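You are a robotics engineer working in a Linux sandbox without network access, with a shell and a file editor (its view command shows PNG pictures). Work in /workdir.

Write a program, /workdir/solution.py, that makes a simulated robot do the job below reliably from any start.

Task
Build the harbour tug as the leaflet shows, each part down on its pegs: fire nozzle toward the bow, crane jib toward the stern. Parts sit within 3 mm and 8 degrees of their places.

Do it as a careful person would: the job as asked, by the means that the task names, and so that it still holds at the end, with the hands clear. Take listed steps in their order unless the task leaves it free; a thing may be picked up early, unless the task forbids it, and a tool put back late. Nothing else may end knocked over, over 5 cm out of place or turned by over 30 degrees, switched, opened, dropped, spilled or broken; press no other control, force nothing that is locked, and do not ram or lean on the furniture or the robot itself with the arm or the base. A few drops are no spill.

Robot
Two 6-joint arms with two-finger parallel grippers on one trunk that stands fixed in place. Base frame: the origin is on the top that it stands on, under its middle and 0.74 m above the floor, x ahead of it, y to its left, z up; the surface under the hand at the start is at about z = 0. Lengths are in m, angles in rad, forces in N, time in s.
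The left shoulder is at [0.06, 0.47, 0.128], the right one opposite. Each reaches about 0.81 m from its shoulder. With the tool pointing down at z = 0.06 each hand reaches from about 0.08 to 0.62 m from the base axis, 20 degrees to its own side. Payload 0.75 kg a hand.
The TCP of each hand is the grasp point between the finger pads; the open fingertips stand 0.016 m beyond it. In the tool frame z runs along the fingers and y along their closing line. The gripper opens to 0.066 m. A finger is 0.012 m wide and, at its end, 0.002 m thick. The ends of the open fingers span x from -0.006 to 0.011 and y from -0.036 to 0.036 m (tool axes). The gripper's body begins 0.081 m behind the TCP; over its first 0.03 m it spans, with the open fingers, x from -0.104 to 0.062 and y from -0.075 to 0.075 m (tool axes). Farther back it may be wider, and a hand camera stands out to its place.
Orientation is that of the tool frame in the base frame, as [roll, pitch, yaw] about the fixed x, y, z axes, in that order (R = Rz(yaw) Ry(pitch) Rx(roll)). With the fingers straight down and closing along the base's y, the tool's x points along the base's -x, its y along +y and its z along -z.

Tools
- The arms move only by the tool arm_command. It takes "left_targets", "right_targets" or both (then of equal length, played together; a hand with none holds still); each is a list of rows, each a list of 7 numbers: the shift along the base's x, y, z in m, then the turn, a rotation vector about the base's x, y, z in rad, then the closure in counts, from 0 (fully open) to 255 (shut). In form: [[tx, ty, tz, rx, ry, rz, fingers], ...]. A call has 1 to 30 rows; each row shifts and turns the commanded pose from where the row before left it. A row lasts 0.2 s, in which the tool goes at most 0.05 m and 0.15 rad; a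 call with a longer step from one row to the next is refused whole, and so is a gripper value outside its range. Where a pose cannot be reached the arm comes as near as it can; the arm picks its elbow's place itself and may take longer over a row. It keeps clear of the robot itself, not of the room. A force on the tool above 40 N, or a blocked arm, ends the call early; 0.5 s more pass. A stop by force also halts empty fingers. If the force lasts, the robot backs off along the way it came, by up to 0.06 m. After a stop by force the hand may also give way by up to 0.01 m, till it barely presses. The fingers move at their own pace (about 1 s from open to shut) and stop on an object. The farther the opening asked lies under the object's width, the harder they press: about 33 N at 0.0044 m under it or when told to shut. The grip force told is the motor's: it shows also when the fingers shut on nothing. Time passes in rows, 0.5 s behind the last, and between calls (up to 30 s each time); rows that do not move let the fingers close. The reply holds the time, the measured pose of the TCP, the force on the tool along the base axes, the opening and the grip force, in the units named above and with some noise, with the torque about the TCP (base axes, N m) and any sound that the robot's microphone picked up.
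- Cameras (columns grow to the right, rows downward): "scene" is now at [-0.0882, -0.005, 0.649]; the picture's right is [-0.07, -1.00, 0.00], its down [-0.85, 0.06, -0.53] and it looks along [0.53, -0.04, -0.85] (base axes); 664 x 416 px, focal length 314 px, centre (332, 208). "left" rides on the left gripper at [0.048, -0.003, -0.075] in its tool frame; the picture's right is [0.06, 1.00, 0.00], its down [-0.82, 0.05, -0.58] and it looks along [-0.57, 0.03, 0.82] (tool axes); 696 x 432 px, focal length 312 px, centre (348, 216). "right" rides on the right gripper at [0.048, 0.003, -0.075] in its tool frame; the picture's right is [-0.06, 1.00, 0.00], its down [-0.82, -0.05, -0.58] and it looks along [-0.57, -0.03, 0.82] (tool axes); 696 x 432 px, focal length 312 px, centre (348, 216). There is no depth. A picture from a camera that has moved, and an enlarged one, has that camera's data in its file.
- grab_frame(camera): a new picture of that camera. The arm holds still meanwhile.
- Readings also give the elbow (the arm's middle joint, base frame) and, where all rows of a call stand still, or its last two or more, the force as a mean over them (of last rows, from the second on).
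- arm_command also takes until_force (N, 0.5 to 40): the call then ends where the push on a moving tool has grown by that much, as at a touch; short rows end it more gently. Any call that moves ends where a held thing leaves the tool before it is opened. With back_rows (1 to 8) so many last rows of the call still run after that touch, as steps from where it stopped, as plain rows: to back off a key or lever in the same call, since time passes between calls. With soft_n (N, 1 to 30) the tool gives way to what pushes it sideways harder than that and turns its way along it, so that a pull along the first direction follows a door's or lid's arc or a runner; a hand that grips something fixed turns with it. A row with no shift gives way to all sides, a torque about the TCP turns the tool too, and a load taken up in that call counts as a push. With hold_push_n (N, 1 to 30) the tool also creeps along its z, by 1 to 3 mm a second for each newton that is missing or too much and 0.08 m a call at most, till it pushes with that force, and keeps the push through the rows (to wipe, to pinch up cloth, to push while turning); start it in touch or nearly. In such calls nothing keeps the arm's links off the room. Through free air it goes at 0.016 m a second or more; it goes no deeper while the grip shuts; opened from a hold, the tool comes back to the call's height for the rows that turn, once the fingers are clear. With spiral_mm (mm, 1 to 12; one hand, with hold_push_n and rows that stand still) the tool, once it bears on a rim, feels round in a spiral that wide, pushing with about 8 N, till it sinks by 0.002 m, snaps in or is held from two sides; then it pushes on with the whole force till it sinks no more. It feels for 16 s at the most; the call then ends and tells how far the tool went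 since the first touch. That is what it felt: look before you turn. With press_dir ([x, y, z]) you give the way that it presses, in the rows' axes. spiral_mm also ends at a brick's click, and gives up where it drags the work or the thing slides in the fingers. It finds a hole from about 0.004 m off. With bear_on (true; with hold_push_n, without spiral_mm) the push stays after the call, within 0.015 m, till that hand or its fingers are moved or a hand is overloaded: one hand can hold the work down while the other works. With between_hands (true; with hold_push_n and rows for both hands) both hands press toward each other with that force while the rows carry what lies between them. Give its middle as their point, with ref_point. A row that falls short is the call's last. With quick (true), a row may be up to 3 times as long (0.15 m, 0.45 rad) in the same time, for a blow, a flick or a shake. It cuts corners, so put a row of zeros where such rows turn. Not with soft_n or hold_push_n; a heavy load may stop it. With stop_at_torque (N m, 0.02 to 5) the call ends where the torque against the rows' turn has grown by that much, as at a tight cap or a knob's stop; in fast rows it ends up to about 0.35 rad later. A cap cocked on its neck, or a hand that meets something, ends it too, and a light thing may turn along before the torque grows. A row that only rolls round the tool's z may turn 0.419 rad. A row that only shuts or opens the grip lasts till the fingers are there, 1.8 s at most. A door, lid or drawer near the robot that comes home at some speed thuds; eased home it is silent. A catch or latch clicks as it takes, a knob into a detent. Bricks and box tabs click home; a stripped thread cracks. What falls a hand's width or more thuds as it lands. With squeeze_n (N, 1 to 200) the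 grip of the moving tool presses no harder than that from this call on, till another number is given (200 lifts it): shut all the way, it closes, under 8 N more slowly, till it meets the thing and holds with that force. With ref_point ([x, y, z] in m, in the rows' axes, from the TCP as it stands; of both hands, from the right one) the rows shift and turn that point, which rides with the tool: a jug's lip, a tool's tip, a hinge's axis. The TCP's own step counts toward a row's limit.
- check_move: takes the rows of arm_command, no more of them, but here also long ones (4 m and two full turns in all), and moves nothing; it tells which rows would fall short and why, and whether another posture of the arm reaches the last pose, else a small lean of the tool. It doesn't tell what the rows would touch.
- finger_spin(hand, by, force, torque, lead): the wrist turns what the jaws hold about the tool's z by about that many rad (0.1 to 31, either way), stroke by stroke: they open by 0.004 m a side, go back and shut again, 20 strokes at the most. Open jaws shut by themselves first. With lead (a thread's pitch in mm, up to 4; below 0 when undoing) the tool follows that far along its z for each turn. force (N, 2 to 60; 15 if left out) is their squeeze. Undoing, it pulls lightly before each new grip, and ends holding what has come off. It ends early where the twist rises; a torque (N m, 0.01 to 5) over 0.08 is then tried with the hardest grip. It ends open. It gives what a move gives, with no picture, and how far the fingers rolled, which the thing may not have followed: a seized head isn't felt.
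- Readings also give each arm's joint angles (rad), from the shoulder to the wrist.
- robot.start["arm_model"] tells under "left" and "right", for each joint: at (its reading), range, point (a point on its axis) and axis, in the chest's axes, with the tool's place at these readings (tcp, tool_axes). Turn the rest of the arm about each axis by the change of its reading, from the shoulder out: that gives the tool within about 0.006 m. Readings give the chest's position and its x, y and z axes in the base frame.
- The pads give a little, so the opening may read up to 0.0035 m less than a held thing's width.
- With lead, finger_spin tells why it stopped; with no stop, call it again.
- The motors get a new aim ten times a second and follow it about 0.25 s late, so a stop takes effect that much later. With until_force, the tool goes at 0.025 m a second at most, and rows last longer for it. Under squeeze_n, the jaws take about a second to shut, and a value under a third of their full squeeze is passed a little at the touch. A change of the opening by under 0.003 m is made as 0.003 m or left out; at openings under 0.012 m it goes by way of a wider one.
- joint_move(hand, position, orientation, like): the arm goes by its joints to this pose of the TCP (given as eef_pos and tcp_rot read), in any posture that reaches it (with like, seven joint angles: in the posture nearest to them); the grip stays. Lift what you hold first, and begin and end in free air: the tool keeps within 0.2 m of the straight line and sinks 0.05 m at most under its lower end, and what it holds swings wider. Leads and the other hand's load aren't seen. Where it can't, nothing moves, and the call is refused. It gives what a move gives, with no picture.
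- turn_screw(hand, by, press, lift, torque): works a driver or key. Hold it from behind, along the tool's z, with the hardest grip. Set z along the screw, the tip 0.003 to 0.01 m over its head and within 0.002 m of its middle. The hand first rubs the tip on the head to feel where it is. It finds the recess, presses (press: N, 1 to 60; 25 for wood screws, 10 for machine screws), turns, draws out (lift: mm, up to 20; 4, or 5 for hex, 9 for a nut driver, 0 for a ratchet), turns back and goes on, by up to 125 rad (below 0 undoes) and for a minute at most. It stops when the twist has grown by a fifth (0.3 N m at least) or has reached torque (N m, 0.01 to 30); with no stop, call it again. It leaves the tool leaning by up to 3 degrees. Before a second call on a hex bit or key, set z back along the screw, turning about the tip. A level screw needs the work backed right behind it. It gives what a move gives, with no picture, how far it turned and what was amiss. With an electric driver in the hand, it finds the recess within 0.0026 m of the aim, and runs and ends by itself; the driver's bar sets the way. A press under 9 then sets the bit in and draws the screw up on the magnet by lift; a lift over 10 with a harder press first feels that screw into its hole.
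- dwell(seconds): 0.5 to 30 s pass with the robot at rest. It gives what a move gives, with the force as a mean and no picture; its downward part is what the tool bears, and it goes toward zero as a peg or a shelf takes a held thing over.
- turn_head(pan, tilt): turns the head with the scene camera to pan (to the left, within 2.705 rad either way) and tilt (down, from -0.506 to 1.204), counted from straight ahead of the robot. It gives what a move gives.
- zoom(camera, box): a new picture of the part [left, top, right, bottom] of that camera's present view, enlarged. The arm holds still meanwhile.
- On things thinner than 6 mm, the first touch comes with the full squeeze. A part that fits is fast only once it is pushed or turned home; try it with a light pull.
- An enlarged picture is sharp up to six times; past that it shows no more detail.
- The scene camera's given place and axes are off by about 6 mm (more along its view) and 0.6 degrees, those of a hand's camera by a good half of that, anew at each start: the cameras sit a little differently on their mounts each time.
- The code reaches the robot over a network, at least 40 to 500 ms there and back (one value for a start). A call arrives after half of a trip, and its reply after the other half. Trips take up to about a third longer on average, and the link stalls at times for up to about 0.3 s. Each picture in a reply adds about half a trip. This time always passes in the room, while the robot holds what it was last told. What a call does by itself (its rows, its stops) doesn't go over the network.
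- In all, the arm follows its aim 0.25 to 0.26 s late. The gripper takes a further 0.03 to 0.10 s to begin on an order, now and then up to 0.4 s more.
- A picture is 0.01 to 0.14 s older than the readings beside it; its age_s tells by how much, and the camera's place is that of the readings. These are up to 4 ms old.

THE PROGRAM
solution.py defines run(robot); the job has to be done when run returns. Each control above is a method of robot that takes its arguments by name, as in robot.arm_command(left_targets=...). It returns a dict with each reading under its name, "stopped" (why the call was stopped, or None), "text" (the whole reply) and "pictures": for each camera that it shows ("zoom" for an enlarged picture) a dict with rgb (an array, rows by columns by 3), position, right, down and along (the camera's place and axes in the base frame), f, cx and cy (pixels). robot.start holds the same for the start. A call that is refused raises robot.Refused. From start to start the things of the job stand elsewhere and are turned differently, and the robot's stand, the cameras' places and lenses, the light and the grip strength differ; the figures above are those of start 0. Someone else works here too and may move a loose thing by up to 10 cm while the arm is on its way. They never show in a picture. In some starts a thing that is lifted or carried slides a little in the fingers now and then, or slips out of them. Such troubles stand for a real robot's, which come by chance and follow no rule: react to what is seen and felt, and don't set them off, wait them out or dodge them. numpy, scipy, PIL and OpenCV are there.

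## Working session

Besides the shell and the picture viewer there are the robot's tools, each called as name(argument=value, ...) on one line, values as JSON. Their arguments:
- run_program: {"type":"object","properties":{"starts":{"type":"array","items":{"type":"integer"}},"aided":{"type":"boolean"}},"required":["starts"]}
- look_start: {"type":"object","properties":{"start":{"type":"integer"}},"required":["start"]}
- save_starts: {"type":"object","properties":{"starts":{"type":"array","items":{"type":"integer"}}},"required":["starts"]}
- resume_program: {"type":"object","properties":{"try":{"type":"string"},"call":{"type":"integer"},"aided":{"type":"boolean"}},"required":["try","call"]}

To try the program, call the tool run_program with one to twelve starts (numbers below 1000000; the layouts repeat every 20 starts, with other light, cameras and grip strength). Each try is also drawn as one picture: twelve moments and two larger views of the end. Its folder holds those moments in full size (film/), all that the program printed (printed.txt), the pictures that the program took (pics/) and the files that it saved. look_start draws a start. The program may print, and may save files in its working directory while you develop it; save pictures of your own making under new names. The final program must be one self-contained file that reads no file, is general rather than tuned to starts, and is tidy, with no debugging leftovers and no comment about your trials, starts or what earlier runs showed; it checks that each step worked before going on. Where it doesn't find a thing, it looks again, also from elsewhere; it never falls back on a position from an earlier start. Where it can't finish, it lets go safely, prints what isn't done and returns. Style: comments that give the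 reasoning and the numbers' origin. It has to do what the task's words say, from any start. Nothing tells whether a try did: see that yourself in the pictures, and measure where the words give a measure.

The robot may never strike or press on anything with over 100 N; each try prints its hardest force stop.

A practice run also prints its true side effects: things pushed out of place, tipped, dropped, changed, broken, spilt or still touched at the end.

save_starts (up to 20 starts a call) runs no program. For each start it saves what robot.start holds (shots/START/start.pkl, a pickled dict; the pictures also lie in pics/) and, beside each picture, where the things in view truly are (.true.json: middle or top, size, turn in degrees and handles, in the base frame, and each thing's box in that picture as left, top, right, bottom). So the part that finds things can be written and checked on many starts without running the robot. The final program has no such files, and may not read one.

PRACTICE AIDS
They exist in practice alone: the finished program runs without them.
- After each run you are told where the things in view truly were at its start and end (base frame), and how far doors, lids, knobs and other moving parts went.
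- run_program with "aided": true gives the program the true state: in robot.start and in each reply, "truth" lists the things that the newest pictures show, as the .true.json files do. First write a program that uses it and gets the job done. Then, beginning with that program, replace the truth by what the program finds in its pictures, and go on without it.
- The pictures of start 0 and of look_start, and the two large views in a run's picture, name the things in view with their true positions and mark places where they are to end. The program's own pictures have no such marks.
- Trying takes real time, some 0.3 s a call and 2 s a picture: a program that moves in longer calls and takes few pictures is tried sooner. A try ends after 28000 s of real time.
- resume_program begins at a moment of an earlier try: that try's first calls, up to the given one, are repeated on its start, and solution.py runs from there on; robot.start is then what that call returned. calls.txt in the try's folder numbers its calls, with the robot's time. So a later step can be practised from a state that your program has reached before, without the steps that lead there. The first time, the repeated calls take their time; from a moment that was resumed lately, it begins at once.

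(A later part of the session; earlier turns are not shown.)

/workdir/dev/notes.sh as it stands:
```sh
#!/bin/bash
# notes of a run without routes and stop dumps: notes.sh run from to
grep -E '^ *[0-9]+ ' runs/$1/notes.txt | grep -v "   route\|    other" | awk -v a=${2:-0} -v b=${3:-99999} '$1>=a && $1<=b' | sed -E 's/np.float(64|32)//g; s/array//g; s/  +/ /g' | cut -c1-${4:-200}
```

run_program(starts=[152,153,154,155,156,157,158,159,160,163,164,168])

```text
start 152: the program ran to its end; ended at 1417 s after 1102 calls; force stops 0; side effects: none; picture: runs/026_start152/film.png
truly, at the start (base frame, m): tug hull middle [0.238, -0.172, 0.037], turned -91.0 degrees; deckhouse middle [0.396, 0.054, 0.017], turned -65.0 degrees; towing winch middle [0.083, -0.152, 0.015], turned -37.0 degrees; towing post middle [0.115, 0.126, 0.014], turned -128.0 degrees; deck hatch middle [0.32, -0.561, 0.006], turned 65.0 degrees; anchor windlass middle [0.312, 0.206, 0.012], turned -28.0 degrees; capstan middle [0.413, -0.438, 0.011], turned -68.0 degrees; bollard middle [0.106, 0.07, 0.01], turned -46.0 degrees; bollard middle [0.124, -0.321, 0.01], turned -153.0 degrees; life raft middle [0.353, -0.204, 0.011], turned 42.0 degrees; life raft middle [0.17, 0.108, 0.011], turned -149.0 degrees; lifeboat middle [0.096, -0.245, 0.012], turned 24.0 degrees; crane post middle [0.42, -0.064, 0.022], turned -126.0 degrees; crane jib middle [0.429, -0.148, 0.012], turned 48.0 degrees; smoke stack middle [0.375, 0.181, 0.02], turned 17.0 degrees; smoke stack middle [0.402, -0.309, 0.02], turned 171.0 degrees
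truly, at the end (base frame, m): tug hull middle [0.238, -0.171, 0.037], turned -91.0 degrees; deckhouse middle [0.237, -0.201, 0.083], turned -91.0 degrees; towing winch middle [0.239, -0.101, 0.081], turned 90.0 degrees; towing post middle [0.239, -0.057, 0.08], turned -91.0 degrees; deck hatch middle [0.24, -0.013, 0.072], turned 89.0 degrees; anchor windlass middle [0.236, -0.301, 0.078], turned 89.0 degrees; capstan middle [0.236, -0.339, 0.077], turned 10.0 degrees; bollard middle [0.284, -0.031, 0.076], turned -91.0 degrees; bollard middle [0.195, -0.03, 0.076], turned 89.0 degrees; life raft middle [0.286, -0.201, 0.077], turned -91.0 degrees; life raft middle [0.189, -0.201, 0.077], turned 89.0 degrees; lifeboat middle [0.191, -0.1, 0.078], turned -91.0 degrees; crane post middle [0.287, -0.112, 0.088], turned -91.0 degrees; crane jib middle [0.287, -0.094, 0.114], turned -91.0 degrees; smoke stack middle [0.253, -0.152, 0.112], turned -91.0 degrees; smoke stack middle [0.479, -0.423, 0.008], turned 174.0 degrees
Setback: the capstan is no longer there.
Setback: test drop of the wheelhouse.
Setback: the smoke stack is no longer there.
Setback: no hand can take the smoke stack.
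Setback: no hand can take the smoke stack.
Setback: the smoke stack is nowhere to be seen.
left ['smoke stack', 'roof', 'mast', 'radar']
calls 1102 real 2657

start 153: the program ran to its end; ended at 1696 s after 903 calls; force stops 0; side effects: none; picture: runs/026_start153/film.png
truly, at the start (base frame, m): tug hull middle [0.311, -0.152, 0.037], turned -91.0 degrees; deckhouse middle [0.458, -0.101, 0.017], turned 60.0 degrees; towing winch middle [0.182, -0.6, 0.015], turned 20.0 degrees; towing post middle [0.183, 0.157, 0.014], turned -86.0 degrees; deck hatch middle [0.387, -0.511, 0.006], turned 173.0 degrees; anchor windlass middle [0.473, 0.044, 0.012], turned -8.0 degrees; capstan middle [0.217, -0.18, 0.011], turned -178.0 degrees; bollard middle [0.438, 0.17, 0.01], turned -60.0 degrees; bollard middle [0.299, -0.431, 0.01], turned 53.0 degrees; life raft middle [0.494, -0.476, 0.011], turned 167.0 degrees; life raft middle [0.344, 0.148, 0.011], turned -43.0 degrees; lifeboat middle [0.095, -0.341, 0.012], turned 34.0 degrees; crane post middle [0.313, 0.198, 0.022], turned -72.0 degrees; crane jib middle [0.367, 0.087, 0.012], turned 28.0 degrees; smoke stack middle [0.095, 0.071, 0.02], turned 28.0 degrees; smoke stack middle [0.305, -0.473, 0.02], turned 87.0 degrees
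truly, at the end (base frame, m): tug hull middle [0.311, -0.152, 0.037], turned -91.0 degrees; deckhouse middle [0.31, -0.182, 0.083], turned -91.0 degrees; towing winch middle [0.313, -0.082, 0.081], turned -91.0 degrees; towing post middle [0.314, -0.038, 0.08], turned -91.0 degrees; deck hatch middle [0.314, 0.006, 0.072], turned 88.0 degrees; anchor windlass middle [0.308, -0.281, 0.078], turned 89.0 degrees; capstan middle [0.308, -0.319, 0.077], turned -66.0 degrees; bollard middle [0.27, -0.01, 0.076], turned -91.0 degrees; bollard middle [0.358, -0.012, 0.076], turned -91.0 degrees; life raft middle [0.359, -0.182, 0.077], turned -91.0 degrees; life raft middle [0.263, -0.18, 0.077], turned -91.0 degrees; lifeboat middle [0.264, -0.08, 0.078], turned -91.0 degrees; crane post middle [0.36, -0.092, 0.088], turned -91.0 degrees; crane jib middle [0.361, -0.075, 0.114], turned -91.0 degrees; smoke stack middle [0.095, 0.071, 0.02], turned 28.0 degrees; smoke stack middle [0.305, -0.473, 0.02], turned 87.0 degrees
Setback: test drop of the deckhouse.
Setback: test drop of the wheelhouse.
Setback: the right arm was stopped: stopped in row 24 (right hand): the held thing left the tool; the commanded pose is now the measured one.
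Setback: no hand can take the wheelhouse.
Setback: no hand can take the wheelhouse.
Setback: 516.0 is not a number from 0 to 416.
Setback: the wheelhouse is nowhere to be seen.
left ['wheelhouse', 'fire nozzle', 'smoke stack', 'smoke stack', 'roof', 'mast', 'radar']
calls 903 real 3136

start 154: the program ran to its end; ended at 1754 s after 1017 calls; force stops 0; side effects: none; picture: runs/026_start154/film.png
truly, at the start (base frame, m): tug hull middle [0.297, -0.036, 0.037], turned -88.0 degrees; deckhouse middle [0.454, 0.265, 0.017], turned -90.0 degrees; towing winch middle [0.442, -0.192, 0.015], turned 117.0 degrees; towing post middle [0.245, 0.349, 0.014], turned -125.0 degrees; deck hatch middle [0.458, -0.12, 0.006], turned -165.0 degrees; anchor windlass middle [0.459, -0.041, 0.012], turned -127.0 degrees; capstan middle [0.186, -0.12, 0.011], turned 49.0 degrees; bollard middle [0.42, 0.143, 0.01], turned -76.0 degrees; bollard middle [0.25, -0.339, 0.01], turned -152.0 degrees; life raft middle [0.453, -0.327, 0.011], turned 58.0 degrees; life raft middle [0.179, 0.24, 0.011], turned -158.0 degrees; lifeboat middle [0.304, -0.511, 0.012], turned 112.0 degrees; crane post middle [0.474, 0.161, 0.022], turned 18.0 degrees; crane jib middle [0.426, 0.399, 0.012], turned 148.0 degrees; smoke stack middle [0.166, 0.141, 0.02], turned -134.0 degrees; smoke stack middle [0.088, -0.087, 0.02], turned 11.0 degrees
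truly, at the end (base frame, m): tug hull middle [0.298, -0.036, 0.037], turned -88.0 degrees; deckhouse middle [0.299, -0.066, 0.083], turned -88.0 degrees; towing winch middle [0.295, 0.034, 0.081], turned 92.0 degrees; towing post middle [0.294, 0.078, 0.08], turned -88.0 degrees; deck hatch middle [0.293, 0.122, 0.072], turned -89.0 degrees; anchor windlass middle [0.301, -0.166, 0.078], turned 92.0 degrees; capstan middle [0.303, -0.204, 0.077], turned 173.0 degrees; bollard middle [0.338, 0.105, 0.076], turned 92.0 degrees; bollard middle [0.25, 0.103, 0.076], turned 92.0 degrees; life raft middle [0.346, -0.065, 0.077], turned -89.0 degrees; life raft middle [0.251, -0.068, 0.077], turned -88.0 degrees; lifeboat middle [0.248, 0.033, 0.078], turned -89.0 degrees; crane post middle [0.344, 0.025, 0.088], turned -88.0 degrees; crane jib middle [0.344, 0.043, 0.114], turned -88.0 degrees; smoke stack middle [0.283, -0.016, 0.112], turned -88.0 degrees; smoke stack middle [0.312, -0.015, 0.112], turned -88.0 degrees
Setback: test drop of the deckhouse.
Setback: test drop of the wheelhouse.
left []
calls 1017 real 2647

start 155: the program ran to its end; ended at 1019 s after 727 calls; force stops 0; side effects: none; picture: runs/026_start155/film.png
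truly, at the start (base frame, m): tug hull middle [0.251, -0.04, 0.037], turned -90.0 degrees; deckhouse middle [0.401, 0.306, 0.017], turned 38.0 degrees; towing winch middle [0.378, -0.435, 0.015], turned -32.0 degrees; towing post middle [0.237, 0.312, 0.014], turned 115.0 degrees; deck hatch middle [0.154, -0.295, 0.006], turned 23.0 degrees; anchor windlass middle [0.363, 0.008, 0.012], turned 96.0 degrees; capstan middle [0.1, -0.123, 0.011], turned -176.0 degrees; bollard middle [0.447, 0.033, 0.01], turned 154.0 degrees; bollard middle [0.427, -0.305, 0.01], turned -105.0 degrees; life raft middle [0.427, -0.206, 0.011], turned -9.0 degrees; life raft middle [0.189, 0.431, 0.011], turned 94.0 degrees; lifeboat middle [0.221, -0.318, 0.012], turned -110.0 degrees; crane post middle [0.377, 0.189, 0.022], turned -109.0 degrees; crane jib middle [0.383, 0.427, 0.012], turned 5.0 degrees; smoke stack middle [0.404, -0.046, 0.02], turned -57.0 degrees; smoke stack middle [0.11, -0.351, 0.02], turned -12.0 degrees
truly, at the end (base frame, m): tug hull middle [0.251, -0.04, 0.037], turned -90.0 degrees; deckhouse middle [0.251, -0.07, 0.083], turned -90.0 degrees; towing winch middle [0.251, 0.03, 0.081], turned -90.0 degrees; towing post middle [0.251, 0.074, 0.08], turned 90.0 degrees; deck hatch middle [0.251, 0.118, 0.072], turned -90.0 degrees; anchor windlass middle [0.251, -0.17, 0.078], turned -89.0 degrees; capstan middle [0.252, -0.208, 0.077], turned -75.0 degrees; bollard middle [0.295, 0.1, 0.076], turned -90.0 degrees; bollard middle [0.207, 0.1, 0.076], turned 90.0 degrees; life raft middle [0.299, -0.07, 0.077], turned 90.0 degrees; life raft middle [0.203, -0.07, 0.077], turned -90.0 degrees; lifeboat middle [0.203, 0.03, 0.078], turned 90.0 degrees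; crane post middle [0.299, 0.02, 0.088], turned -90.0 degrees; crane jib middle [0.299, 0.038, 0.114], turned -90.0 degrees; smoke stack middle [0.404, -0.046, 0.02], turned -57.0 degrees; fire nozzle middle [0.444, -0.376, 0.013], turned -125.0 degrees
Setback: test drop of the wheelhouse.
Setback: the right arm was stopped: stopped in row 23 (right hand): the held thing left the tool; the commanded pose is now the measured one.
Setback: the right arm was stopped: out of reach.
Setback: the right arm was stopped: out of reach.
Setback: the right arm was stopped: out of reach.
Setback: the right arm was stopped: out of reach.
Setback: the right arm was stopped: out of reach.
Setback: the right arm was stopped: out of reach.
Setback: the right arm was stopped: out of reach.
Setback: the right arm was stopped: out of reach.
Setback: the right arm was stopped: out of reach.
Setback: the right arm was stopped: out of reach.
Setback: the right arm was stopped: out of reach.
Setback: the right arm was stopped: out of reach.
Setback: the right arm was stopped: out of reach.
Setback: the right arm was stopped: out of reach.
Setback: the right arm was stopped: out of reach.
Setback: the right arm was stopped: out of reach.
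Setback: the right arm was stopped: out of reach.
Setback: the right arm was stopped: out of reach.
left ['wheelhouse', 'fire nozzle', 'smoke stack', 'smoke stack', 'roof', 'mast', 'radar']
calls 727 real 1814

start 156: the program ran to its end; ended at 1477 s after 1135 calls; force stops 0; side effects: none; picture: runs/026_start156/film.png
truly, at the start (base frame, m): tug hull middle [0.292, -0.239, 0.037], turned -89.0 degrees; deckhouse middle [0.447, 0.102, 0.017], turned 114.0 degrees; towing winch middle [0.229, -0.561, 0.015], turned -87.0 degrees; towing post middle [0.091, -0.086, 0.014], turned 22.0 degrees; deck hatch middle [0.369, -0.509, 0.006], turned -122.0 degrees; anchor windlass middle [0.177, 0.207, 0.012], turned 54.0 degrees; capstan middle [0.46, -0.612, 0.011], turned -135.0 degrees; bollard middle [0.405, 0.208, 0.01], turned 24.0 degrees; bollard middle [0.207, -0.619, 0.01], turned -135.0 degrees; life raft middle [0.297, -0.479, 0.011], turned -83.0 degrees; life raft middle [0.234, 0.151, 0.011], turned -80.0 degrees; lifeboat middle [0.452, -0.438, 0.012], turned 100.0 degrees; crane post middle [0.273, 0.189, 0.022], turned -138.0 degrees; crane jib middle [0.466, -0.101, 0.012], turned -58.0 degrees; smoke stack middle [0.17, -0.114, 0.02], turned -153.0 degrees; smoke stack middle [0.541, -0.281, 0.02], turned 175.0 degrees
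truly, at the end (base frame, m): tug hull middle [0.293, -0.239, 0.037], turned -89.0 degrees; deckhouse middle [0.293, -0.268, 0.083], turned -89.0 degrees; towing winch middle [0.291, -0.169, 0.081], turned -89.0 degrees; towing post middle [0.291, -0.125, 0.08], turned 91.0 degrees; deck hatch middle [0.29, -0.08, 0.072], turned 91.0 degrees; anchor windlass middle [0.295, -0.368, 0.078], turned -89.0 degrees; capstan middle [0.296, -0.406, 0.077], turned 1.0 degrees; bollard middle [0.246, -0.1, 0.076], turned 91.0 degrees; bollard middle [0.334, -0.097, 0.076], turned -89.0 degrees; life raft middle [0.341, -0.268, 0.077], turned 91.0 degrees; life raft middle [0.245, -0.269, 0.077], turned 91.0 degrees; lifeboat middle [0.244, -0.169, 0.078], turned 91.0 degrees; crane post middle [0.34, -0.177, 0.088], turned -89.0 degrees; crane jib middle [0.34, -0.159, 0.114], turned -89.0 degrees; smoke stack middle [0.308, -0.218, 0.112], turned 91.0 degrees; smoke stack middle [0.278, -0.218, 0.112], turned -89.0 degrees
Setback: test drop of the wheelhouse.
Setback: the fire nozzle is no longer there.
Setback: test drop of the roof.
left []
calls 1135 real 2659

start 157: the program ran to its end; ended at 1712 s after 1004 calls; force stops 0; side effects: none; picture: runs/026_start157/film.png
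truly, at the start (base frame, m): tug hull middle [0.282, -0.052, 0.037], turned -89.0 degrees; deckhouse middle [0.383, 0.235, 0.017], turned -71.0 degrees; towing winch middle [0.262, -0.295, 0.015], turned 167.0 degrees; towing post middle [0.185, 0.345, 0.014], turned -117.0 degrees; deck hatch middle [0.474, -0.216, 0.006], turned 166.0 degrees; anchor windlass middle [0.481, 0.048, 0.012], turned 35.0 degrees; capstan middle [0.225, -0.368, 0.011], turned 56.0 degrees; bollard middle [0.086, 0.154, 0.01], turned -39.0 degrees; bollard middle [0.123, -0.267, 0.01], turned -32.0 degrees; life raft middle [0.502, -0.336, 0.011], turned 71.0 degrees; life raft middle [0.083, 0.345, 0.011], turned -31.0 degrees; lifeboat middle [0.333, -0.324, 0.012], turned -147.0 degrees; crane post middle [0.236, 0.248, 0.022], turned 64.0 degrees; crane jib middle [0.385, -0.006, 0.012], turned -102.0 degrees; smoke stack middle [0.118, -0.056, 0.02], turned -175.0 degrees; smoke stack middle [0.38, -0.259, 0.02], turned -70.0 degrees
truly, at the end (base frame, m): tug hull middle [0.282, -0.052, 0.037], turned -89.0 degrees; deckhouse middle [0.283, -0.082, 0.083], turned -89.0 degrees; towing winch middle [0.282, 0.019, 0.081], turned -89.0 degrees; towing post middle [0.281, 0.062, 0.08], turned -90.0 degrees; deck hatch middle [0.281, 0.106, 0.072], turned -89.0 degrees; anchor windlass middle [0.284, -0.182, 0.078], turned -89.0 degrees; capstan middle [0.284, -0.22, 0.077], turned -82.0 degrees; bollard middle [0.325, 0.089, 0.076], turned 91.0 degrees; bollard middle [0.237, 0.088, 0.076], turned 91.0 degrees; life raft middle [0.33, -0.081, 0.077], turned -89.0 degrees; life raft middle [0.235, -0.082, 0.077], turned -90.0 degrees; lifeboat middle [0.234, 0.018, 0.078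], turned 91.0 degrees; crane post middle [0.33, 0.009, 0.088], turned 91.0 degrees; crane jib middle [0.33, 0.027, 0.114], turned -90.0 degrees; smoke stack middle [0.267, -0.032, 0.112], turned 91.0 degrees; smoke stack middle [0.297, -0.032, 0.112], turned 91.0 degrees
Setback: test drop of the deckhouse.
Setback: test drop of the wheelhouse.
left []
calls 1004 real 3212

start 158: the program ran to its end; ended at 879 s after 504 calls; force stops 0; side effects: none; picture: runs/026_start158/film.png
truly, at the start (base frame, m): tug hull middle [0.344, -0.166, 0.037], turned -90.0 degrees; deckhouse middle [0.37, 0.167, 0.017], turned -9.0 degrees; towing winch middle [0.295, -0.484, 0.015], turned 168.0 degrees; towing post middle [0.433, 0.073, 0.014], turned -152.0 degrees; deck hatch middle [0.315, -0.544, 0.006], turned -97.0 degrees; anchor windlass middle [0.453, -0.166, 0.012], turned 99.0 degrees; capstan middle [0.373, -0.43, 0.011], turned -39.0 degrees; bollard middle [0.4, 0.316, 0.01], turned 101.0 degrees; bollard middle [0.46, -0.417, 0.01], turned -141.0 degrees; life raft middle [0.34, -0.445, 0.011], turned -90.0 degrees; life raft middle [0.172, -0.014, 0.011], turned -20.0 degrees; lifeboat middle [0.382, -0.5, 0.012], turned 153.0 degrees; crane post middle [0.151, -0.179, 0.022], turned -103.0 degrees; crane jib middle [0.462, 0.323, 0.012], turned 174.0 degrees; smoke stack middle [0.443, 0.006, 0.02], turned 137.0 degrees; smoke stack middle [0.202, -0.356, 0.02], turned -30.0 degrees
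truly, at the end (base frame, m): tug hull middle [0.344, -0.166, 0.037], turned -90.0 degrees; deckhouse middle [0.448, -0.229, 0.022], turned -108.0 degrees; towing winch middle [0.344, -0.095, 0.081], turned 90.0 degrees; towing post middle [0.344, -0.051, 0.08], turned 90.0 degrees; deck hatch middle [0.343, -0.007, 0.072], turned 90.0 degrees; anchor windlass middle [0.345, -0.296, 0.078], turned -90.0 degrees; capstan middle [0.345, -0.333, 0.077], turned 90.0 degrees; bollard middle [0.299, -0.026, 0.076], turned 90.0 degrees; bollard middle [0.387, -0.025, 0.076], turned -90.0 degrees; life raft middle [0.392, -0.195, 0.077], turned 91.0 degrees; life raft middle [0.296, -0.196, 0.077], turned -90.0 degrees; lifeboat middle [0.296, -0.096, 0.078], turned 90.0 degrees; crane post middle [0.391, -0.105, 0.088], turned 90.0 degrees; crane jib middle [0.462, 0.323, 0.012], turned 174.0 degrees; smoke stack middle [0.443, 0.006, 0.02], turned 137.0 degrees; smoke stack middle [0.202, -0.356, 0.02], turned -30.0 degrees
Setback: test drop of the deckhouse.
Setback: no hand can take the deckhouse.
Setback: no hand can take the deckhouse.
Setback: no hand can take the deckhouse.
left ['deckhouse', 'crane jib', 'wheelhouse', 'fire nozzle', 'smoke stack', 'smoke stack', 'roof', 'mast', 'radar']
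calls 504 real 1800

start 159: the program ran to its end; ended at 1611 s after 981 calls; force stops 0; side effects: none; picture: runs/026_start159/film.png
truly, at the start (base frame, m): tug hull middle [0.301, -0.24, 0.037], turned -90.0 degrees; deckhouse middle [0.189, 0.054, 0.017], turned 34.0 degrees; towing winch middle [0.386, -0.618, 0.015], turned 95.0 degrees; towing post middle [0.202, 0.175, 0.014], turned 55.0 degrees; deck hatch middle [0.164, -0.672, 0.006], turned 77.0 degrees; anchor windlass middle [0.375, 0.173, 0.012], turned 130.0 degrees; capstan middle [0.392, -0.179, 0.011], turned -94.0 degrees; bollard middle [0.337, 0.113, 0.01], turned 161.0 degrees; bollard middle [0.412, -0.505, 0.01], turned 60.0 degrees; life raft middle [0.238, -0.499, 0.011], turned -3.0 degrees; life raft middle [0.424, -0.136, 0.011], turned -39.0 degrees; lifeboat middle [0.349, -0.719, 0.012], turned 139.0 degrees; crane post middle [0.363, 0.236, 0.022], turned -20.0 degrees; crane jib middle [0.154, -0.164, 0.012], turned 39.0 degrees; smoke stack middle [0.321, -0.022, 0.02], turned -98.0 degrees; smoke stack middle [0.225, -0.606, 0.02], turned -38.0 degrees
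truly, at the end (base frame, m): tug hull middle [0.302, -0.241, 0.037], turned -90.0 degrees; deckhouse middle [0.302, -0.27, 0.083], turned -90.0 degrees; towing winch middle [0.302, -0.17, 0.081], turned -90.0 degrees; towing post middle [0.301, -0.127, 0.08], turned 90.0 degrees; deck hatch middle [0.302, -0.083, 0.072], turned -90.0 degrees; anchor windlass middle [0.302, -0.371, 0.078], turned 90.0 degrees; capstan middle [0.302, -0.409, 0.077], turned -165.0 degrees; bollard middle [0.258, -0.101, 0.076], turned 91.0 degrees; bollard middle [0.346, -0.1, 0.076], turned -90.0 degrees; life raft middle [0.35, -0.27, 0.077], turned -90.0 degrees; life raft middle [0.254, -0.27, 0.077], turned 90.0 degrees; lifeboat middle [0.254, -0.17, 0.078], turned -90.0 degrees; crane post middle [0.35, -0.18, 0.088], turned 90.0 degrees; crane jib middle [0.35, -0.162, 0.114], turned -91.0 degrees; smoke stack middle [0.287, -0.22, 0.112], turned 90.0 degrees; smoke stack middle [0.317, -0.22, 0.112], turned -90.0 degrees
Setback: there is no room to grip the anchor windlass.
Setback: the crane jib is no longer there.
Setback: test drop of the wheelhouse.
Setback: test drop of the roof.
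Setback: the radar is no longer there.
left []
calls 981 real 2824

start 160: the program ran to its end; ended at 1708 s after 1228 calls; force stops 0; side effects: none; picture: runs/026_start160/film.png
truly, at the start (base frame, m): tug hull middle [0.201, -0.052, 0.037], turned -103.0 degrees; deckhouse middle [0.417, 0.391, 0.017], turned -70.0 degrees; towing winch middle [0.273, -0.347, 0.015], turned 118.0 degrees; towing post middle [0.198, 0.285, 0.014], turned -139.0 degrees; deck hatch middle [0.373, -0.239, 0.006], turned 98.0 degrees; anchor windlass middle [0.227, 0.231, 0.012], turned -41.0 degrees; capstan middle [0.358, -0.392, 0.011], turned -45.0 degrees; bollard middle [0.22, 0.411, 0.01], turned -146.0 degrees; bollard middle [0.423, -0.162, 0.01], turned 164.0 degrees; life raft middle [0.105, -0.34, 0.011], turned -79.0 degrees; life raft middle [0.398, 0.215, 0.011], turned 126.0 degrees; lifeboat middle [0.303, -0.417, 0.012], turned 125.0 degrees; crane post middle [0.047, 0.095, 0.022], turned 138.0 degrees; crane jib middle [0.295, 0.425, 0.012], turned 39.0 degrees; smoke stack middle [0.28, 0.185, 0.02], turned 48.0 degrees; smoke stack middle [0.349, -0.311, 0.02], turned -131.0 degrees
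truly, at the end (base frame, m): tug hull middle [0.202, -0.052, 0.037], turned -103.0 degrees; deckhouse middle [0.195, -0.081, 0.083], turned -103.0 degrees; towing winch middle [0.217, 0.016, 0.081], turned 77.0 degrees; towing post middle [0.227, 0.059, 0.08], turned -103.0 degrees; deck hatch middle [0.237, 0.102, 0.072], turned 77.0 degrees; anchor windlass middle [0.172, -0.178, 0.078], turned 77.0 degrees; capstan middle [0.163, -0.216, 0.077], turned -138.0 degrees; bollard middle [0.276, 0.075, 0.076], turned -103.0 degrees; bollard middle [0.191, 0.095, 0.076], turned 77.0 degrees; life raft middle [0.242, -0.092, 0.077], turned 77.0 degrees; life raft middle [0.148, -0.07, 0.077], turned 77.0 degrees; lifeboat middle [0.171, 0.027, 0.078], turned 77.0 degrees; crane post middle [0.262, -0.004, 0.088], turned -103.0 degrees; crane jib middle [0.266, 0.014, 0.114], turned -103.0 degrees; smoke stack middle [0.191, -0.029, 0.112], turned 77.0 degrees; smoke stack middle [0.22, -0.035, 0.112], turned -103.0 degrees
Setback: test drop of the wheelhouse.
Setback: test drop of the roof.
left []
calls 1228 real 2615

start 163: the program ran to its end; ended at 1247 s after 852 calls; force stops 0; side effects: none; picture: runs/026_start163/film.png
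truly, at the start (base frame, m): tug hull middle [0.297, -0.041, 0.037], turned -91.0 degrees; deckhouse middle [0.456, 0.304, 0.017], turned -103.0 degrees; towing winch middle [0.257, -0.531, 0.015], turned -30.0 degrees; towing post middle [0.181, 0.209, 0.014], turned -110.0 degrees; deck hatch middle [0.171, -0.249, 0.006], turned 141.0 degrees; anchor windlass middle [0.431, 0.012, 0.012], turned 0.0 degrees; capstan middle [0.144, -0.34, 0.011], turned -118.0 degrees; bollard middle [0.311, 0.289, 0.01], turned 172.0 degrees; bollard middle [0.326, -0.377, 0.01], turned -140.0 degrees; life raft middle [0.327, -0.544, 0.011], turned -55.0 degrees; life raft middle [0.25, 0.429, 0.011], turned -28.0 degrees; lifeboat middle [0.419, -0.464, 0.012], turned 158.0 degrees; crane post middle [0.117, 0.095, 0.022], turned -131.0 degrees; crane jib middle [0.465, 0.085, 0.012], turned -152.0 degrees; smoke stack middle [0.443, 0.418, 0.02], turned -42.0 degrees; smoke stack middle [0.479, -0.13, 0.02], turned -134.0 degrees
truly, at the end (base frame, m): tug hull middle [0.297, -0.041, 0.037], turned -91.0 degrees; deckhouse middle [0.297, -0.071, 0.083], turned -91.0 degrees; towing winch middle [0.299, 0.029, 0.081], turned 89.0 degrees; towing post middle [0.299, 0.073, 0.08], turned 89.0 degrees; deck hatch middle [0.3, 0.117, 0.072], turned -91.0 degrees; anchor windlass middle [0.294, -0.171, 0.078], turned 89.0 degrees; capstan middle [0.294, -0.209, 0.077], turned 80.0 degrees; bollard middle [0.344, 0.098, 0.076], turned -91.0 degrees; bollard middle [0.255, 0.1, 0.076], turned 89.0 degrees; life raft middle [0.345, -0.072, 0.077], turned 89.0 degrees; life raft middle [0.249, -0.07, 0.077], turned 89.0 degrees; lifeboat middle [0.25, 0.03, 0.078], turned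 88.0 degrees; crane post middle [0.346, 0.018, 0.088], turned -91.0 degrees; crane jib middle [0.346, 0.036, 0.114], turned -89.0 degrees; smoke stack middle [0.282, -0.02, 0.112], turned -91.0 degrees; smoke stack middle [0.313, -0.021, 0.112], turned -91.0 degrees
Setback: test drop of the wheelhouse.
Setback: test drop of the roof.
left []
calls 852 real 2132

start 164: the program ran to its end; ended at 1956 s after 1589 calls; force stops 0; side effects: none; picture: runs/026_start164/film.png
truly, at the start (base frame, m): tug hull middle [0.307, -0.165, 0.037], turned 91.0 degrees; deckhouse middle [0.399, 0.163, 0.017], turned -69.0 degrees; towing winch middle [0.383, -0.456, 0.015], turned -70.0 degrees; towing post middle [0.473, -0.041, 0.014], turned 99.0 degrees; deck hatch middle [0.548, -0.16, 0.006], turned -158.0 degrees; anchor windlass middle [0.29, 0.306, 0.012], turned -46.0 degrees; capstan middle [0.17, -0.279, 0.011], turned 159.0 degrees; bollard middle [0.431, 0.051, 0.01], turned -153.0 degrees; bollard middle [0.493, -0.158, 0.01], turned -117.0 degrees; life raft middle [0.3, -0.496, 0.011], turned -169.0 degrees; life raft middle [0.4, 0.268, 0.011], turned -140.0 degrees; lifeboat middle [0.18, -0.541, 0.012], turned 75.0 degrees; crane post middle [0.181, -0.071, 0.022], turned -85.0 degrees; crane jib middle [0.278, 0.237, 0.012], turned 175.0 degrees; smoke stack middle [0.492, -0.092, 0.02], turned 168.0 degrees; smoke stack middle [0.109, -0.164, 0.02], turned -175.0 degrees
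truly, at the end (base frame, m): tug hull middle [0.307, -0.164, 0.037], turned 91.0 degrees; deckhouse middle [0.307, -0.134, 0.083], turned 91.0 degrees; towing winch middle [0.307, -0.235, 0.081], turned -90.0 degrees; towing post middle [0.308, -0.278, 0.08], turned 91.0 degrees; deck hatch middle [0.308, -0.323, 0.072], turned -90.0 degrees; anchor windlass middle [0.306, -0.035, 0.078], turned -89.0 degrees; capstan middle [0.305, 0.003, 0.077], turned -52.0 degrees; bollard middle [0.352, -0.304, 0.076], turned -89.0 degrees; bollard middle [0.264, -0.305, 0.076], turned -89.0 degrees; life raft middle [0.258, -0.135, 0.077], turned 91.0 degrees; life raft middle [0.355, -0.134, 0.077], turned -89.0 degrees; lifeboat middle [0.355, -0.234, 0.078], turned 90.0 degrees; crane post middle [0.26, -0.225, 0.088], turned -90.0 degrees; crane jib middle [0.26, -0.244, 0.114], turned 90.0 degrees; smoke stack middle [0.322, -0.184, 0.112], turned 91.0 degrees; smoke stack middle [0.292, -0.184, 0.112], turned 91.0 degrees
Setback: the right arm was stopped: out of reach.
Setback: test drop of the wheelhouse.
Setback: test drop of the roof.
Setback: the roof is no longer there.
left []
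calls 1589 real 3176

start 168: the program ran to its end; ended at 1630 s after 1003 calls; force stops 0; side effects: none; picture: runs/026_start168/film.png
truly, at the start (base frame, m): tug hull middle [0.256, 0.07, 0.037], turned -89.0 degrees; deckhouse middle [0.425, 0.297, 0.017], turned -84.0 degrees; towing winch middle [0.126, -0.278, 0.015], turned 129.0 degrees; towing post middle [0.188, 0.342, 0.014], turned -58.0 degrees; deck hatch middle [0.185, -0.406, 0.006], turned -73.0 degrees; anchor windlass middle [0.315, 0.41, 0.012], turned 3.0 degrees; capstan middle [0.259, -0.197, 0.011], turned -120.0 degrees; bollard middle [0.11, 0.16, 0.01], turned -9.0 degrees; bollard middle [0.407, -0.448, 0.01], turned 133.0 degrees; life raft middle [0.136, -0.055, 0.011], turned -138.0 degrees; life raft middle [0.38, 0.14, 0.011], turned -175.0 degrees; lifeboat middle [0.046, -0.309, 0.012], turned 62.0 degrees; crane post middle [0.12, 0.345, 0.022], turned 174.0 degrees; crane jib middle [0.381, 0.437, 0.012], turned -105.0 degrees; smoke stack middle [0.271, 0.297, 0.02], turned -161.0 degrees; smoke stack middle [0.331, -0.294, 0.02], turned -14.0 degrees
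truly, at the end (base frame, m): tug hull middle [0.257, 0.072, 0.037], turned -89.0 degrees; deckhouse middle [0.257, 0.042, 0.083], turned -89.0 degrees; towing winch middle [0.256, 0.143, 0.081], turned -89.0 degrees; towing post middle [0.255, 0.186, 0.08], turned -89.0 degrees; deck hatch middle [0.255, 0.23, 0.072], turned -89.0 degrees; anchor windlass middle [0.258, -0.058, 0.078], turned 91.0 degrees; capstan middle [0.259, -0.096, 0.077], turned 82.0 degrees; bollard middle [0.299, 0.213, 0.076], turned -89.0 degrees; bollard middle [0.21, 0.211, 0.076], turned -89.0 degrees; life raft middle [0.209, 0.042, 0.077], turned 93.0 degrees; life raft middle [0.305, 0.043, 0.077], turned -89.0 degrees; lifeboat middle [0.207, 0.142, 0.078], turned -90.0 degrees; crane post middle [0.304, 0.133, 0.088], turned -89.0 degrees; crane jib middle [0.304, 0.151, 0.114], turned -89.0 degrees; smoke stack middle [0.271, 0.093, 0.112], turned 91.0 degrees; smoke stack middle [0.241, 0.092, 0.112], turned 90.0 degrees
Setback: test drop of the deckhouse.
Setback: test drop of the roof.
Setback: no hand can take the roof.
Setback: no hand can take the roof.
Setback: the roof is nowhere to be seen.
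left ['roof', 'mast', 'radar']
calls 1003 real 2858
```

```bash
cd /workdir; grep -n "smoke stack\|MISHAP" runs/026_start152/notes.txt | cut -c1-220 | sed -E 's/np.float(64|32)//g; s/  +/ /g' | tail -40; grep -n "DROP" runs/026_start1*/notes.txt | grep TEST | sed -E 's/  +/ /g'
```

```text
156: 410 MISHAP the capstan is no longer there 
163: 498 other smoke stack q 0.00 [-0. 0. 0. 0. 0. 0.]
182: 537 other smoke stack q 0.78 [ 0.86 2.38 -1.32 -0.17 0.36 0.73]
244: 645 other smoke stack q 0.73 [-2.7 -1.97 -2.67 0.27 -0.36 0.22]
323: 758 other smoke stack q 0.71 [ 0.4 0.03 -1.5 -0.22 0.04 -0.41]
330: 770 MISHAP test drop of the wheelhouse 
344: 780 other smoke stack q 0.15 [ 5.77 6.97 1.71 0.01 -0.06 9.11]
395: 858 PICK smoke stack right cost 0.15 direct True width 15 lean 0.00 at [ 405.28 -311.52 -4.15 0.38 -0.03 170.95] q [ 0.41 0.46 1.74 0.09 0.95 -2.51]
396: 860 part smoke stack q 0.05 [11.98 6.84 0.13 -0. 0.1 6.75] z -3.97
403: 860 MISHAP the smoke stack is no longer there 
408: 877 survey [('smoke stack', [487.0, -402.0], 90, 0.73)]
410: 880 PICK smoke stack left cost 2.02 direct True width 15 lean 30.00 at [376.49 180.41 -1.3 -0.13 0.28 18.01] q [-0.99 0.54 1.73 0.72 0.86 1.38]
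411: 882 part smoke stack q 0.79 [-2.02 4.21 1.6 0.11 0.6 -0.89] z 0.30
429: 905 CHECK smoke stack q 0.78 [ 0.13 -0.01 0.28 0.15 0.05 -0.24]
430: 905 MISHAP no hand can take the smoke stack 
433: 916 survey [('smoke stack', [487.0, -402.0], 90, 0.74)]
434: 916 MISHAP no hand can take the smoke stack 
436: 921 survey [('smoke stack', [487.0, -402.0], 90, 0.74)]
438: 925 survey [('smoke stack', [484.0, -406.0], 90, 0.72)]
439: 925 next view right [ 400. -470. 210. 177.38 -30.59 0. ] 18.00 ['smoke stack']
443: 930 next view right [ 241.26 -385.48 210. 38.96 -175.73 -0. ] 3.60 ['smoke stack']
447: 935 next view right [ 241.26 -385.48 210. 143.01 -109.31 0. ] 0.72 ['smoke stack']
449: 945 anyhow [ 484.28 -422.2 20. ] [('smoke stack', array([ 484. , -408.06, 5.88, 89.74, -5.1 , -6.17]), (0.7117580778266523), (0.6396546310684643), 230.5)]
450: 945 survey [('smoke stack', [484.0, -408.0], 90, 0.71)]
452: 960 survey [('smoke stack', [487.0, -402.0], 90, 0.72)]
454: 975 survey [('smoke stack', [484.0, -406.0], 90, 0.74)]
455: 975 next view left [ 368.14 326.31 210. 83.41 -159.51 -0. ] 275.00 ['smoke stack']
459: 983 next view left [241.26 554.52 210. 179.8 8.52 0. ] 170.20 ['smoke stack']
463: 991 next view right [ 25.27 -666.96 210. 30.93 177.32 0. ] 109.00 ['smoke stack']
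468:1004 next view left [ 368.54 102.3 210. 147.83 -102.69 0. ] 90.00 ['smoke stack']
473:1014 next view right [ 495.03 -267.14 210. 179.8 8.52 0. ] 88.00 ['smoke stack']
478:1026 next view right [ 400. -470. 210. 115.96 137.67 0. ] 78.20 ['smoke stack']
482:1034 next view left [260. 470. 210. 177.38 -30.59 0. ] 44.98 ['smoke stack']
487:1045 next view right [ 368.14 -613.69 210. 38.96 175.73 0. ] 41.96 ['smoke stack']
491:1057 survey [('smoke stack', [480.0, -411.0], 89, 0.71)]
492:1057 next view right [ 368.14 -326.31 210. 179.8 8.52 0. ] 38.00 ['smoke stack']
496:1065 next view right [ 278.55 -209.54 210. 76.07 -163.14 -0. ] 20.00 ['smoke stack']
500:1073 next view left [368.54 102.3 210. 76.07 163.14 0. ] 16.52 ['smoke stack']
505:1085 next view right [ 241.26 -554.52 210. 143.01 109.31 0. ] 13.44 ['smoke stack']
510:1096 MISHAP the smoke stack is nowhere to be seen 
runs/026_start152/notes.txt:329: 769 TEST DROP wheelhouse [51.54 14.83 96.52 0.2 0.05 -4.56]
runs/026_start153/notes.txt:271: 463 TEST DROP deckhouse [56.15 86.17 68.09 -0.31 -0.14 -2.89]
runs/026_start153/notes.txt:339: 578 TEST DROP wheelhouse [ 73.6 22.44 102.38 0.08 0.15 10.6 ]
runs/026_start154/notes.txt:276: 485 TEST DROP deckhouse [19.97 5.1 57.34 -3.24 0.29 11.74]
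runs/026_start154/notes.txt:360: 615 TEST DROP wheelhouse [ 17.24 -51. 88.44 -0.21 0.13 -13.32]
runs/026_start155/notes.txt:309: 615 TEST DROP wheelhouse [-16.46 12.79 95.02 -0.13 -0.27 2.85]
runs/026_start156/notes.txt:316: 544 TEST DROP wheelhouse [ 65.05 -55.38 87.4 -0.14 0.35 30.99]
runs/026_start156/notes.txt:466:1001 TEST DROP roof [ 40.66 0.45 105.28 0.16 0.04 0.25]
runs/026_start157/notes.txt:284: 503 TEST DROP deckhouse [-17.08 19.01 60.38 5.52 0.49 -19.08]
runs/026_start157/notes.txt:401: 685 TEST DROP wheelhouse [ 65.05 -25.49 100.38 0.29 0.25 -6.64]
runs/026_start158/notes.txt:286: 485 TEST DROP deckhouse [58.62 87.53 70.42 0.04 0.22 -3.4 ]
runs/026_start159/notes.txt:398: 673 TEST DROP wheelhouse [53.7 15.54 96.1 0.05 -0.07 -4.34]
runs/026_start159/notes.txt:510: 839 TEST DROP roof [ 39.8 -0.39 105.07 0.05 -0.02 0.14]
runs/026_start160/notes.txt:340: 706 TEST DROP wheelhouse [ 58.6 20.25 80.29 0.19 0.18 -171.13]
runs/026_start160/notes.txt:462:1029 TEST DROP roof [ 4.38 5.29 123.95 -0.03 0.36 -20.26]
runs/026_start163/notes.txt:309: 521 TEST DROP wheelhouse [ 49.08 -94.21 83.15 0.36 0.02 -0.49]
runs/026_start163/notes.txt:407: 664 TEST DROP roof [ 24.31 -34.96 127.91 0.23 0.17 12.06]
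runs/026_start164/notes.txt:390:1195 TEST DROP wheelhouse [39.13 1.2 77.88 0.2 0.4 -0.24]
runs/026_start164/notes.txt:515:1378 TEST DROP roof [ 40.98 -0.28 104.82 0.09 0.19 -0.04]
runs/026_start168/notes.txt:282: 551 TEST DROP deckhouse [ 44.8 -48.4 76.01 0.27 -0.09 16.33]
runs/026_start168/notes.txt:458: 804 TEST DROP roof [ 61.27 43.92 112.25 0.26 -7.72 12.27]
```

View /workdir/runs/026_start152/film.png

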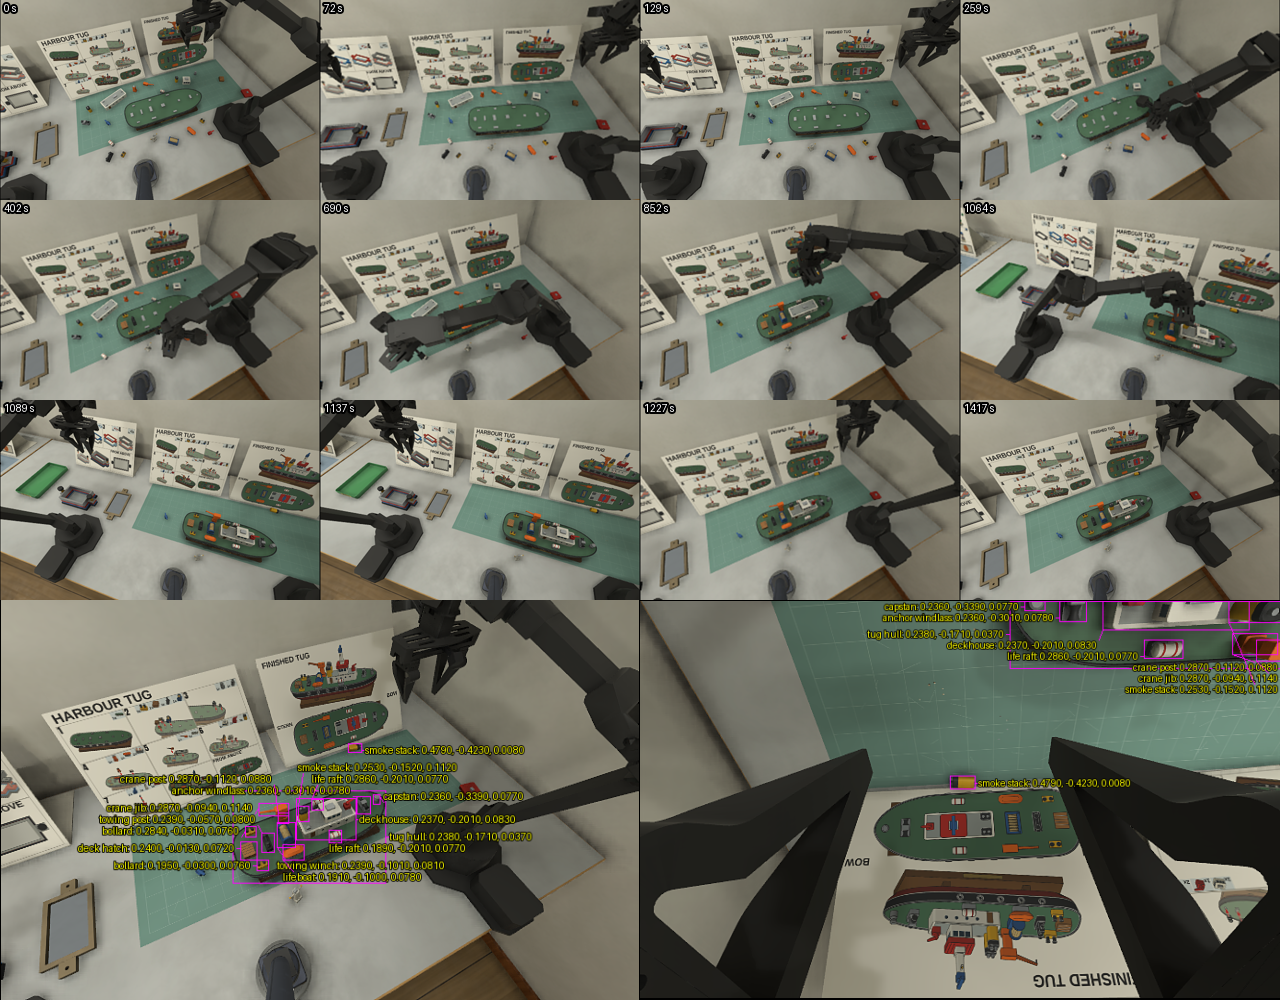

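```bash
cd /workdir && dev/notes.sh 026_start153 578 903 210 | head -70; echo; dev/notes.sh 026_start155 615 727 330 | head -40
```

```text
 578 TEST DROP wheelhouse [ 73.6 22.44 102.38 0.08 0.15 10.6 ]
 579 MISHAP test drop of the wheelhouse 
 580 LOST near [ 334.16 -226.3 192.46]
 584 survey []
 584 survey []
 595 survey [('radar', [113.0, -94.0], 0, 0.7), ('fire nozzle', [244.0, -425.0], 0, 0.77), ('smoke stack', [304.0, -470.0], 0, 0.8), ('roof', [430.0, -424.0], 0, 0.77)]
 595 survey []
 599 survey [('fire nozzle', [245.0, -426.0], 0, 0.75), ('smoke stack', [306.0, -471.0], 0, 0.8), ('roof', [432.0, -425.0], 0, 0.77)]
 599 survey []
 599 next view right [ 400. -470. 210. 177.38 -30.59 0. ] 36.00 ['wheelhouse']
 604 survey []
 604 survey []
 604 next view right [ 368.14 -326.31 210. 179.8 8.52 0. ] 19.00 ['wheelhouse']
 610 survey [('fire nozzle', [246.0, -425.0], 0, 0.72)]
 610 survey []
 610 next view right [ 495.03 -267.14 210. 179.8 8.52 0. ] 7.00 ['wheelhouse']
 615 survey []
 615 survey []
 615 next view right [ 368.54 -102.3 210. 76.07 -163.14 -0. ] 6.00 ['wheelhouse']
 620 survey []
 620 survey []
 620 next view right [ 368.54 -102.3 210. 163.28 -75.77 0. ] 2.00 ['wheelhouse']
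 625 survey []
 625 survey []
 625 next view left [-54.72 306.17 210. 159.66 83.11 0. ] 0.00 ['wheelhouse']
 637 anyhow [ 334.16 -226.3 86. ] [('wheelhouse', ([ 333.78, -223.08, 93.33, -0.04, -0.31, 99.35]), (0.7412498560387092), (0.7950064752714494), (637.326215021761))]
 637 survey [('wheelhouse', [334.0, -223.0], 0, 0.74)]
 637 anyhow [ 334.16 -226.3 20. ] []
 637 survey []
 641 PICK wheelhouse right cost 0.42 direct True width 42 lean 0.00 at [ 333.78 -223.08 93.33 -0.04 -0.31 99.35] q [ 0.76 0.28 1.65 -0.06 1.22 -2.54]
 643 part wheelhouse q 0.77 [ 0.64 -0.04 -0.45 -0.08 0.2 -0.21] z 92.88
 643 stance 0 0 0 False 0.77 [ 333.73 -223.13 0.05 0. 0. 0. ]
 643 stance 180 0 0 False 0.77 [ 333.73 -223.13 32. 0. 180. 0. ]
 643 stance 153 0 0 False 0.77 [ 333.73 -230.4 31.09 -152.94 -0. -0. ]
 643 stance 149 0 0 False 0.77 [ 341.93 -223.13 31.93 -0. -149.11 -0. ]
 643 stance 90 0 0 False 0.77 [ 333.73 -239.11 20.15 -90. 0. 0. ]
 643 stance 90 0 0 False 0.77 [ 349.7 -223.13 21.15 0. -90. 0. ]
 643 stance 0 0.71 0.79 True 0.77 [ 333.75 -222.42 93. 0.23 -0.14 -80.85]
 645 pick miss [0.06 0.01 0.57]
 646 grip gap 40.90 of 42 [-0.03 -0.18 0.77 0.02 0.09 -0.02]
 648 load q 0.72 [ 0.07 0.03 0.56 -0.29 -0.16 -0.08]
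 651 STOP clock: 1056.9
 651 MISHAP the right arm was stopped: stopped in row 24 (right hand): the held thing left the tool; the commanded pose is now the measured one 
 652 LOST near [ 318.14 -191.55 170.7 ]
 656 survey []
 656 survey []
 667 survey [('radar', [113.0, -94.0], 0, 0.7), ('fire nozzle', [244.0, -425.0], 0, 0.78), ('smoke stack', [96.0, 74.0], 0, 0.79), ('smoke stack', [304.0, -470.0], 0, 0.8), ('roof', [430.0, -424.0], 0, 0.77)]
 667 survey []
 671 survey [('fire nozzle', [245.0, -426.0], 0, 0.76), ('smoke stack', [306.0, -471.0], 0, 0.79)]
 671 survey [('wheelhouse', [397.0, -155.0], 90, 0.79)]
 671 MISHAP no hand can take the wheelhouse 
 675 survey []
 675 survey []
 679 survey [('roof', [432.0, -425.0], 0, 0.77)]
 679 survey [('wheelhouse', [397.0, -155.0], 90, 0.78)]
 679 MISHAP no hand can take the wheelhouse 
 683 survey []
 683 survey []
 687 survey [('roof', [432.0, -425.0], 0, 0.78)]
 687 survey [('wheelhouse', [397.0, -155.0], 90, 0.77)]
 687 next view right [ 495.03 -267.14 210. 179.8 8.52 0. ] 32.00 ['wheelhouse']
 693 survey []
 693 survey []
 693 next view right [ 368.54 -102.3 210. 76.07 -163.14 -0. ] 27.00 ['wheelhouse']
 698 survey []
 698 survey [('wheelhouse', [397.0, -154.0], 90, 0.76)]
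 698 next view right [ 368.54 -102.3 210. 163.28 -75.77 0. ] 7.00 ['wheelhouse']
 703 survey []
 703 survey []
 703 next view right [ 368.14 -326.31 210. 179.8 8.52 0. ] 3.20 ['wheelhouse']

 615 TEST DROP wheelhouse [-16.46 12.79 95.02 -0.13 -0.27 2.85]
 616 MISHAP test drop of the wheelhouse 
 617 LOST near [261.38 -25.19 185.33]
 621 survey [('roof', [8.0, -145.0], 0, 0.7), ('smoke stack', [401.0, -42.0], 0, 0.8)]
 621 survey []
 630 survey [('roof', [9.0, -147.0], 0, 0.69), ('smoke stack', [403.0, -43.0], 0, 0.77), ('radar', [400.0, 113.0], 0, 0.71)]
 630 survey []
 632 next view right [ 368.54 -102.3 210. 173.69 47.24 0. ] 13.00 ['wheelhouse']
 638 survey []
 638 survey []
 638 next view left [368.54 102.3 210. 76.07 163.14 0. ] 8.00 ['wheelhouse']
 648 survey [('smoke stack', [401.0, -42.0], 0, 0.77), ('radar', [399.0, 113.0], 0, 0.66)]
 648 survey []
 648 next view left [-54.72 306.17 210. 159.66 83.11 0. ] 0.00 ['wheelhouse']
 659 anyhow [261.38 -25.19 86. ] [('wheelhouse', ([265.2 , -14.27, 91.33, 1.14, -2.34, 78.69]), (0.6993778130074269), (0.8067701192583066), (595.691839166068))]
 659 survey [('wheelhouse', [265.0, -14.0], 2, 0.7)]
 659 anyhow [261.38 -25.19 20. ] []
 659 survey []
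 663 PICK wheelhouse right cost 0.43 direct True width 42 lean 0.00 at [265.2 -14.27 91.33 1.14 -2.34 78.69] q [ 1.15 0.68 1.05 0. 1.36 -1.83]
 665 part wheelhouse q 0.80 [-0.96 -0.01 0.7 0.55 2.4 -1.06] z 91.99
 665 stance 0 0 0 False 0.80 [264.92 -14.88 0.05 0. 0. 0. ]
 665 stance 180 0 0 False 0.80 [264.92 -14.88 32. 0. 180. 0. ]
 665 stance 153 0 0 False 0.80 [ 264.92 -22.15 31.09 -152.94 -0. -0. ]
 665 stance 149 0 0 False 0.80 [ 273.12 -14.88 31.93 -0. -149.11 -0. ]
 665 stance 90 0 0 False 0.80 [264.92 -30.85 20.15 -90. 0. 0. ]
 665 stance 90 0 0 False 0.80 [280.9 -14.88 21.15 0. -90. 0. ]
 665 stance 0 0.74 0.55 True 0.80 [ 265.04 -15.26 92.1 -0.13 0.02 -102.36]
 667 pick miss [-0.61 0.2 -0.42]
 668 grip gap 41.10 of 42 [-0.99 0.23 2.32 -0.2 -0.09 0.03]
 670 load q 0.74 [-0.45 -0.07 0.09 0.13 0. -0.08]
 673 STOP clock: 933.9
 673 MISHAP the right arm was stopped: stopped in row 23 (right hand): the held thing left the tool; the commanded pose is now the measured one 
 674 LOST near [252.22 -75.66 169.04]
 685 survey [('roof', [9.0, -147.0], 0, 0.69), ('smoke stack', [403.0, -43.0], 0, 0.77), ('radar', [400.0, 112.0], 0, 0.71)]
 685 survey [('wheelhouse', [63.0, -33.0], 90, 0.73)]
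 689 PICK wheelhouse right cost 13.06 direct False width 42.30 lean 66.00 at [ 62.79 -33.21 19.41 -7.02 124.1 -123.97] q [1.52 0.36 1.94 0.16 0.42 2.81]
 691 part wheelhouse q 0.79 [ 1.47 -2.22 -2.21 -0.26 0.15 -0.19] z 21.63
 691 stance 0 0.36 0.56 False 0.79 [ 63.86 -46.19 0.19 0.02 0.2 -173.62]
 691 stance 175 0.47 0.82 False 0.79 [ 61.82 -35.31 33.37 -174.43 -9.74 1.45]
 691 stance 164 0.50 0.62 False 0.79 [ 62.88 -50.34 35.59 -164.01 -8.12 -5.84]
```

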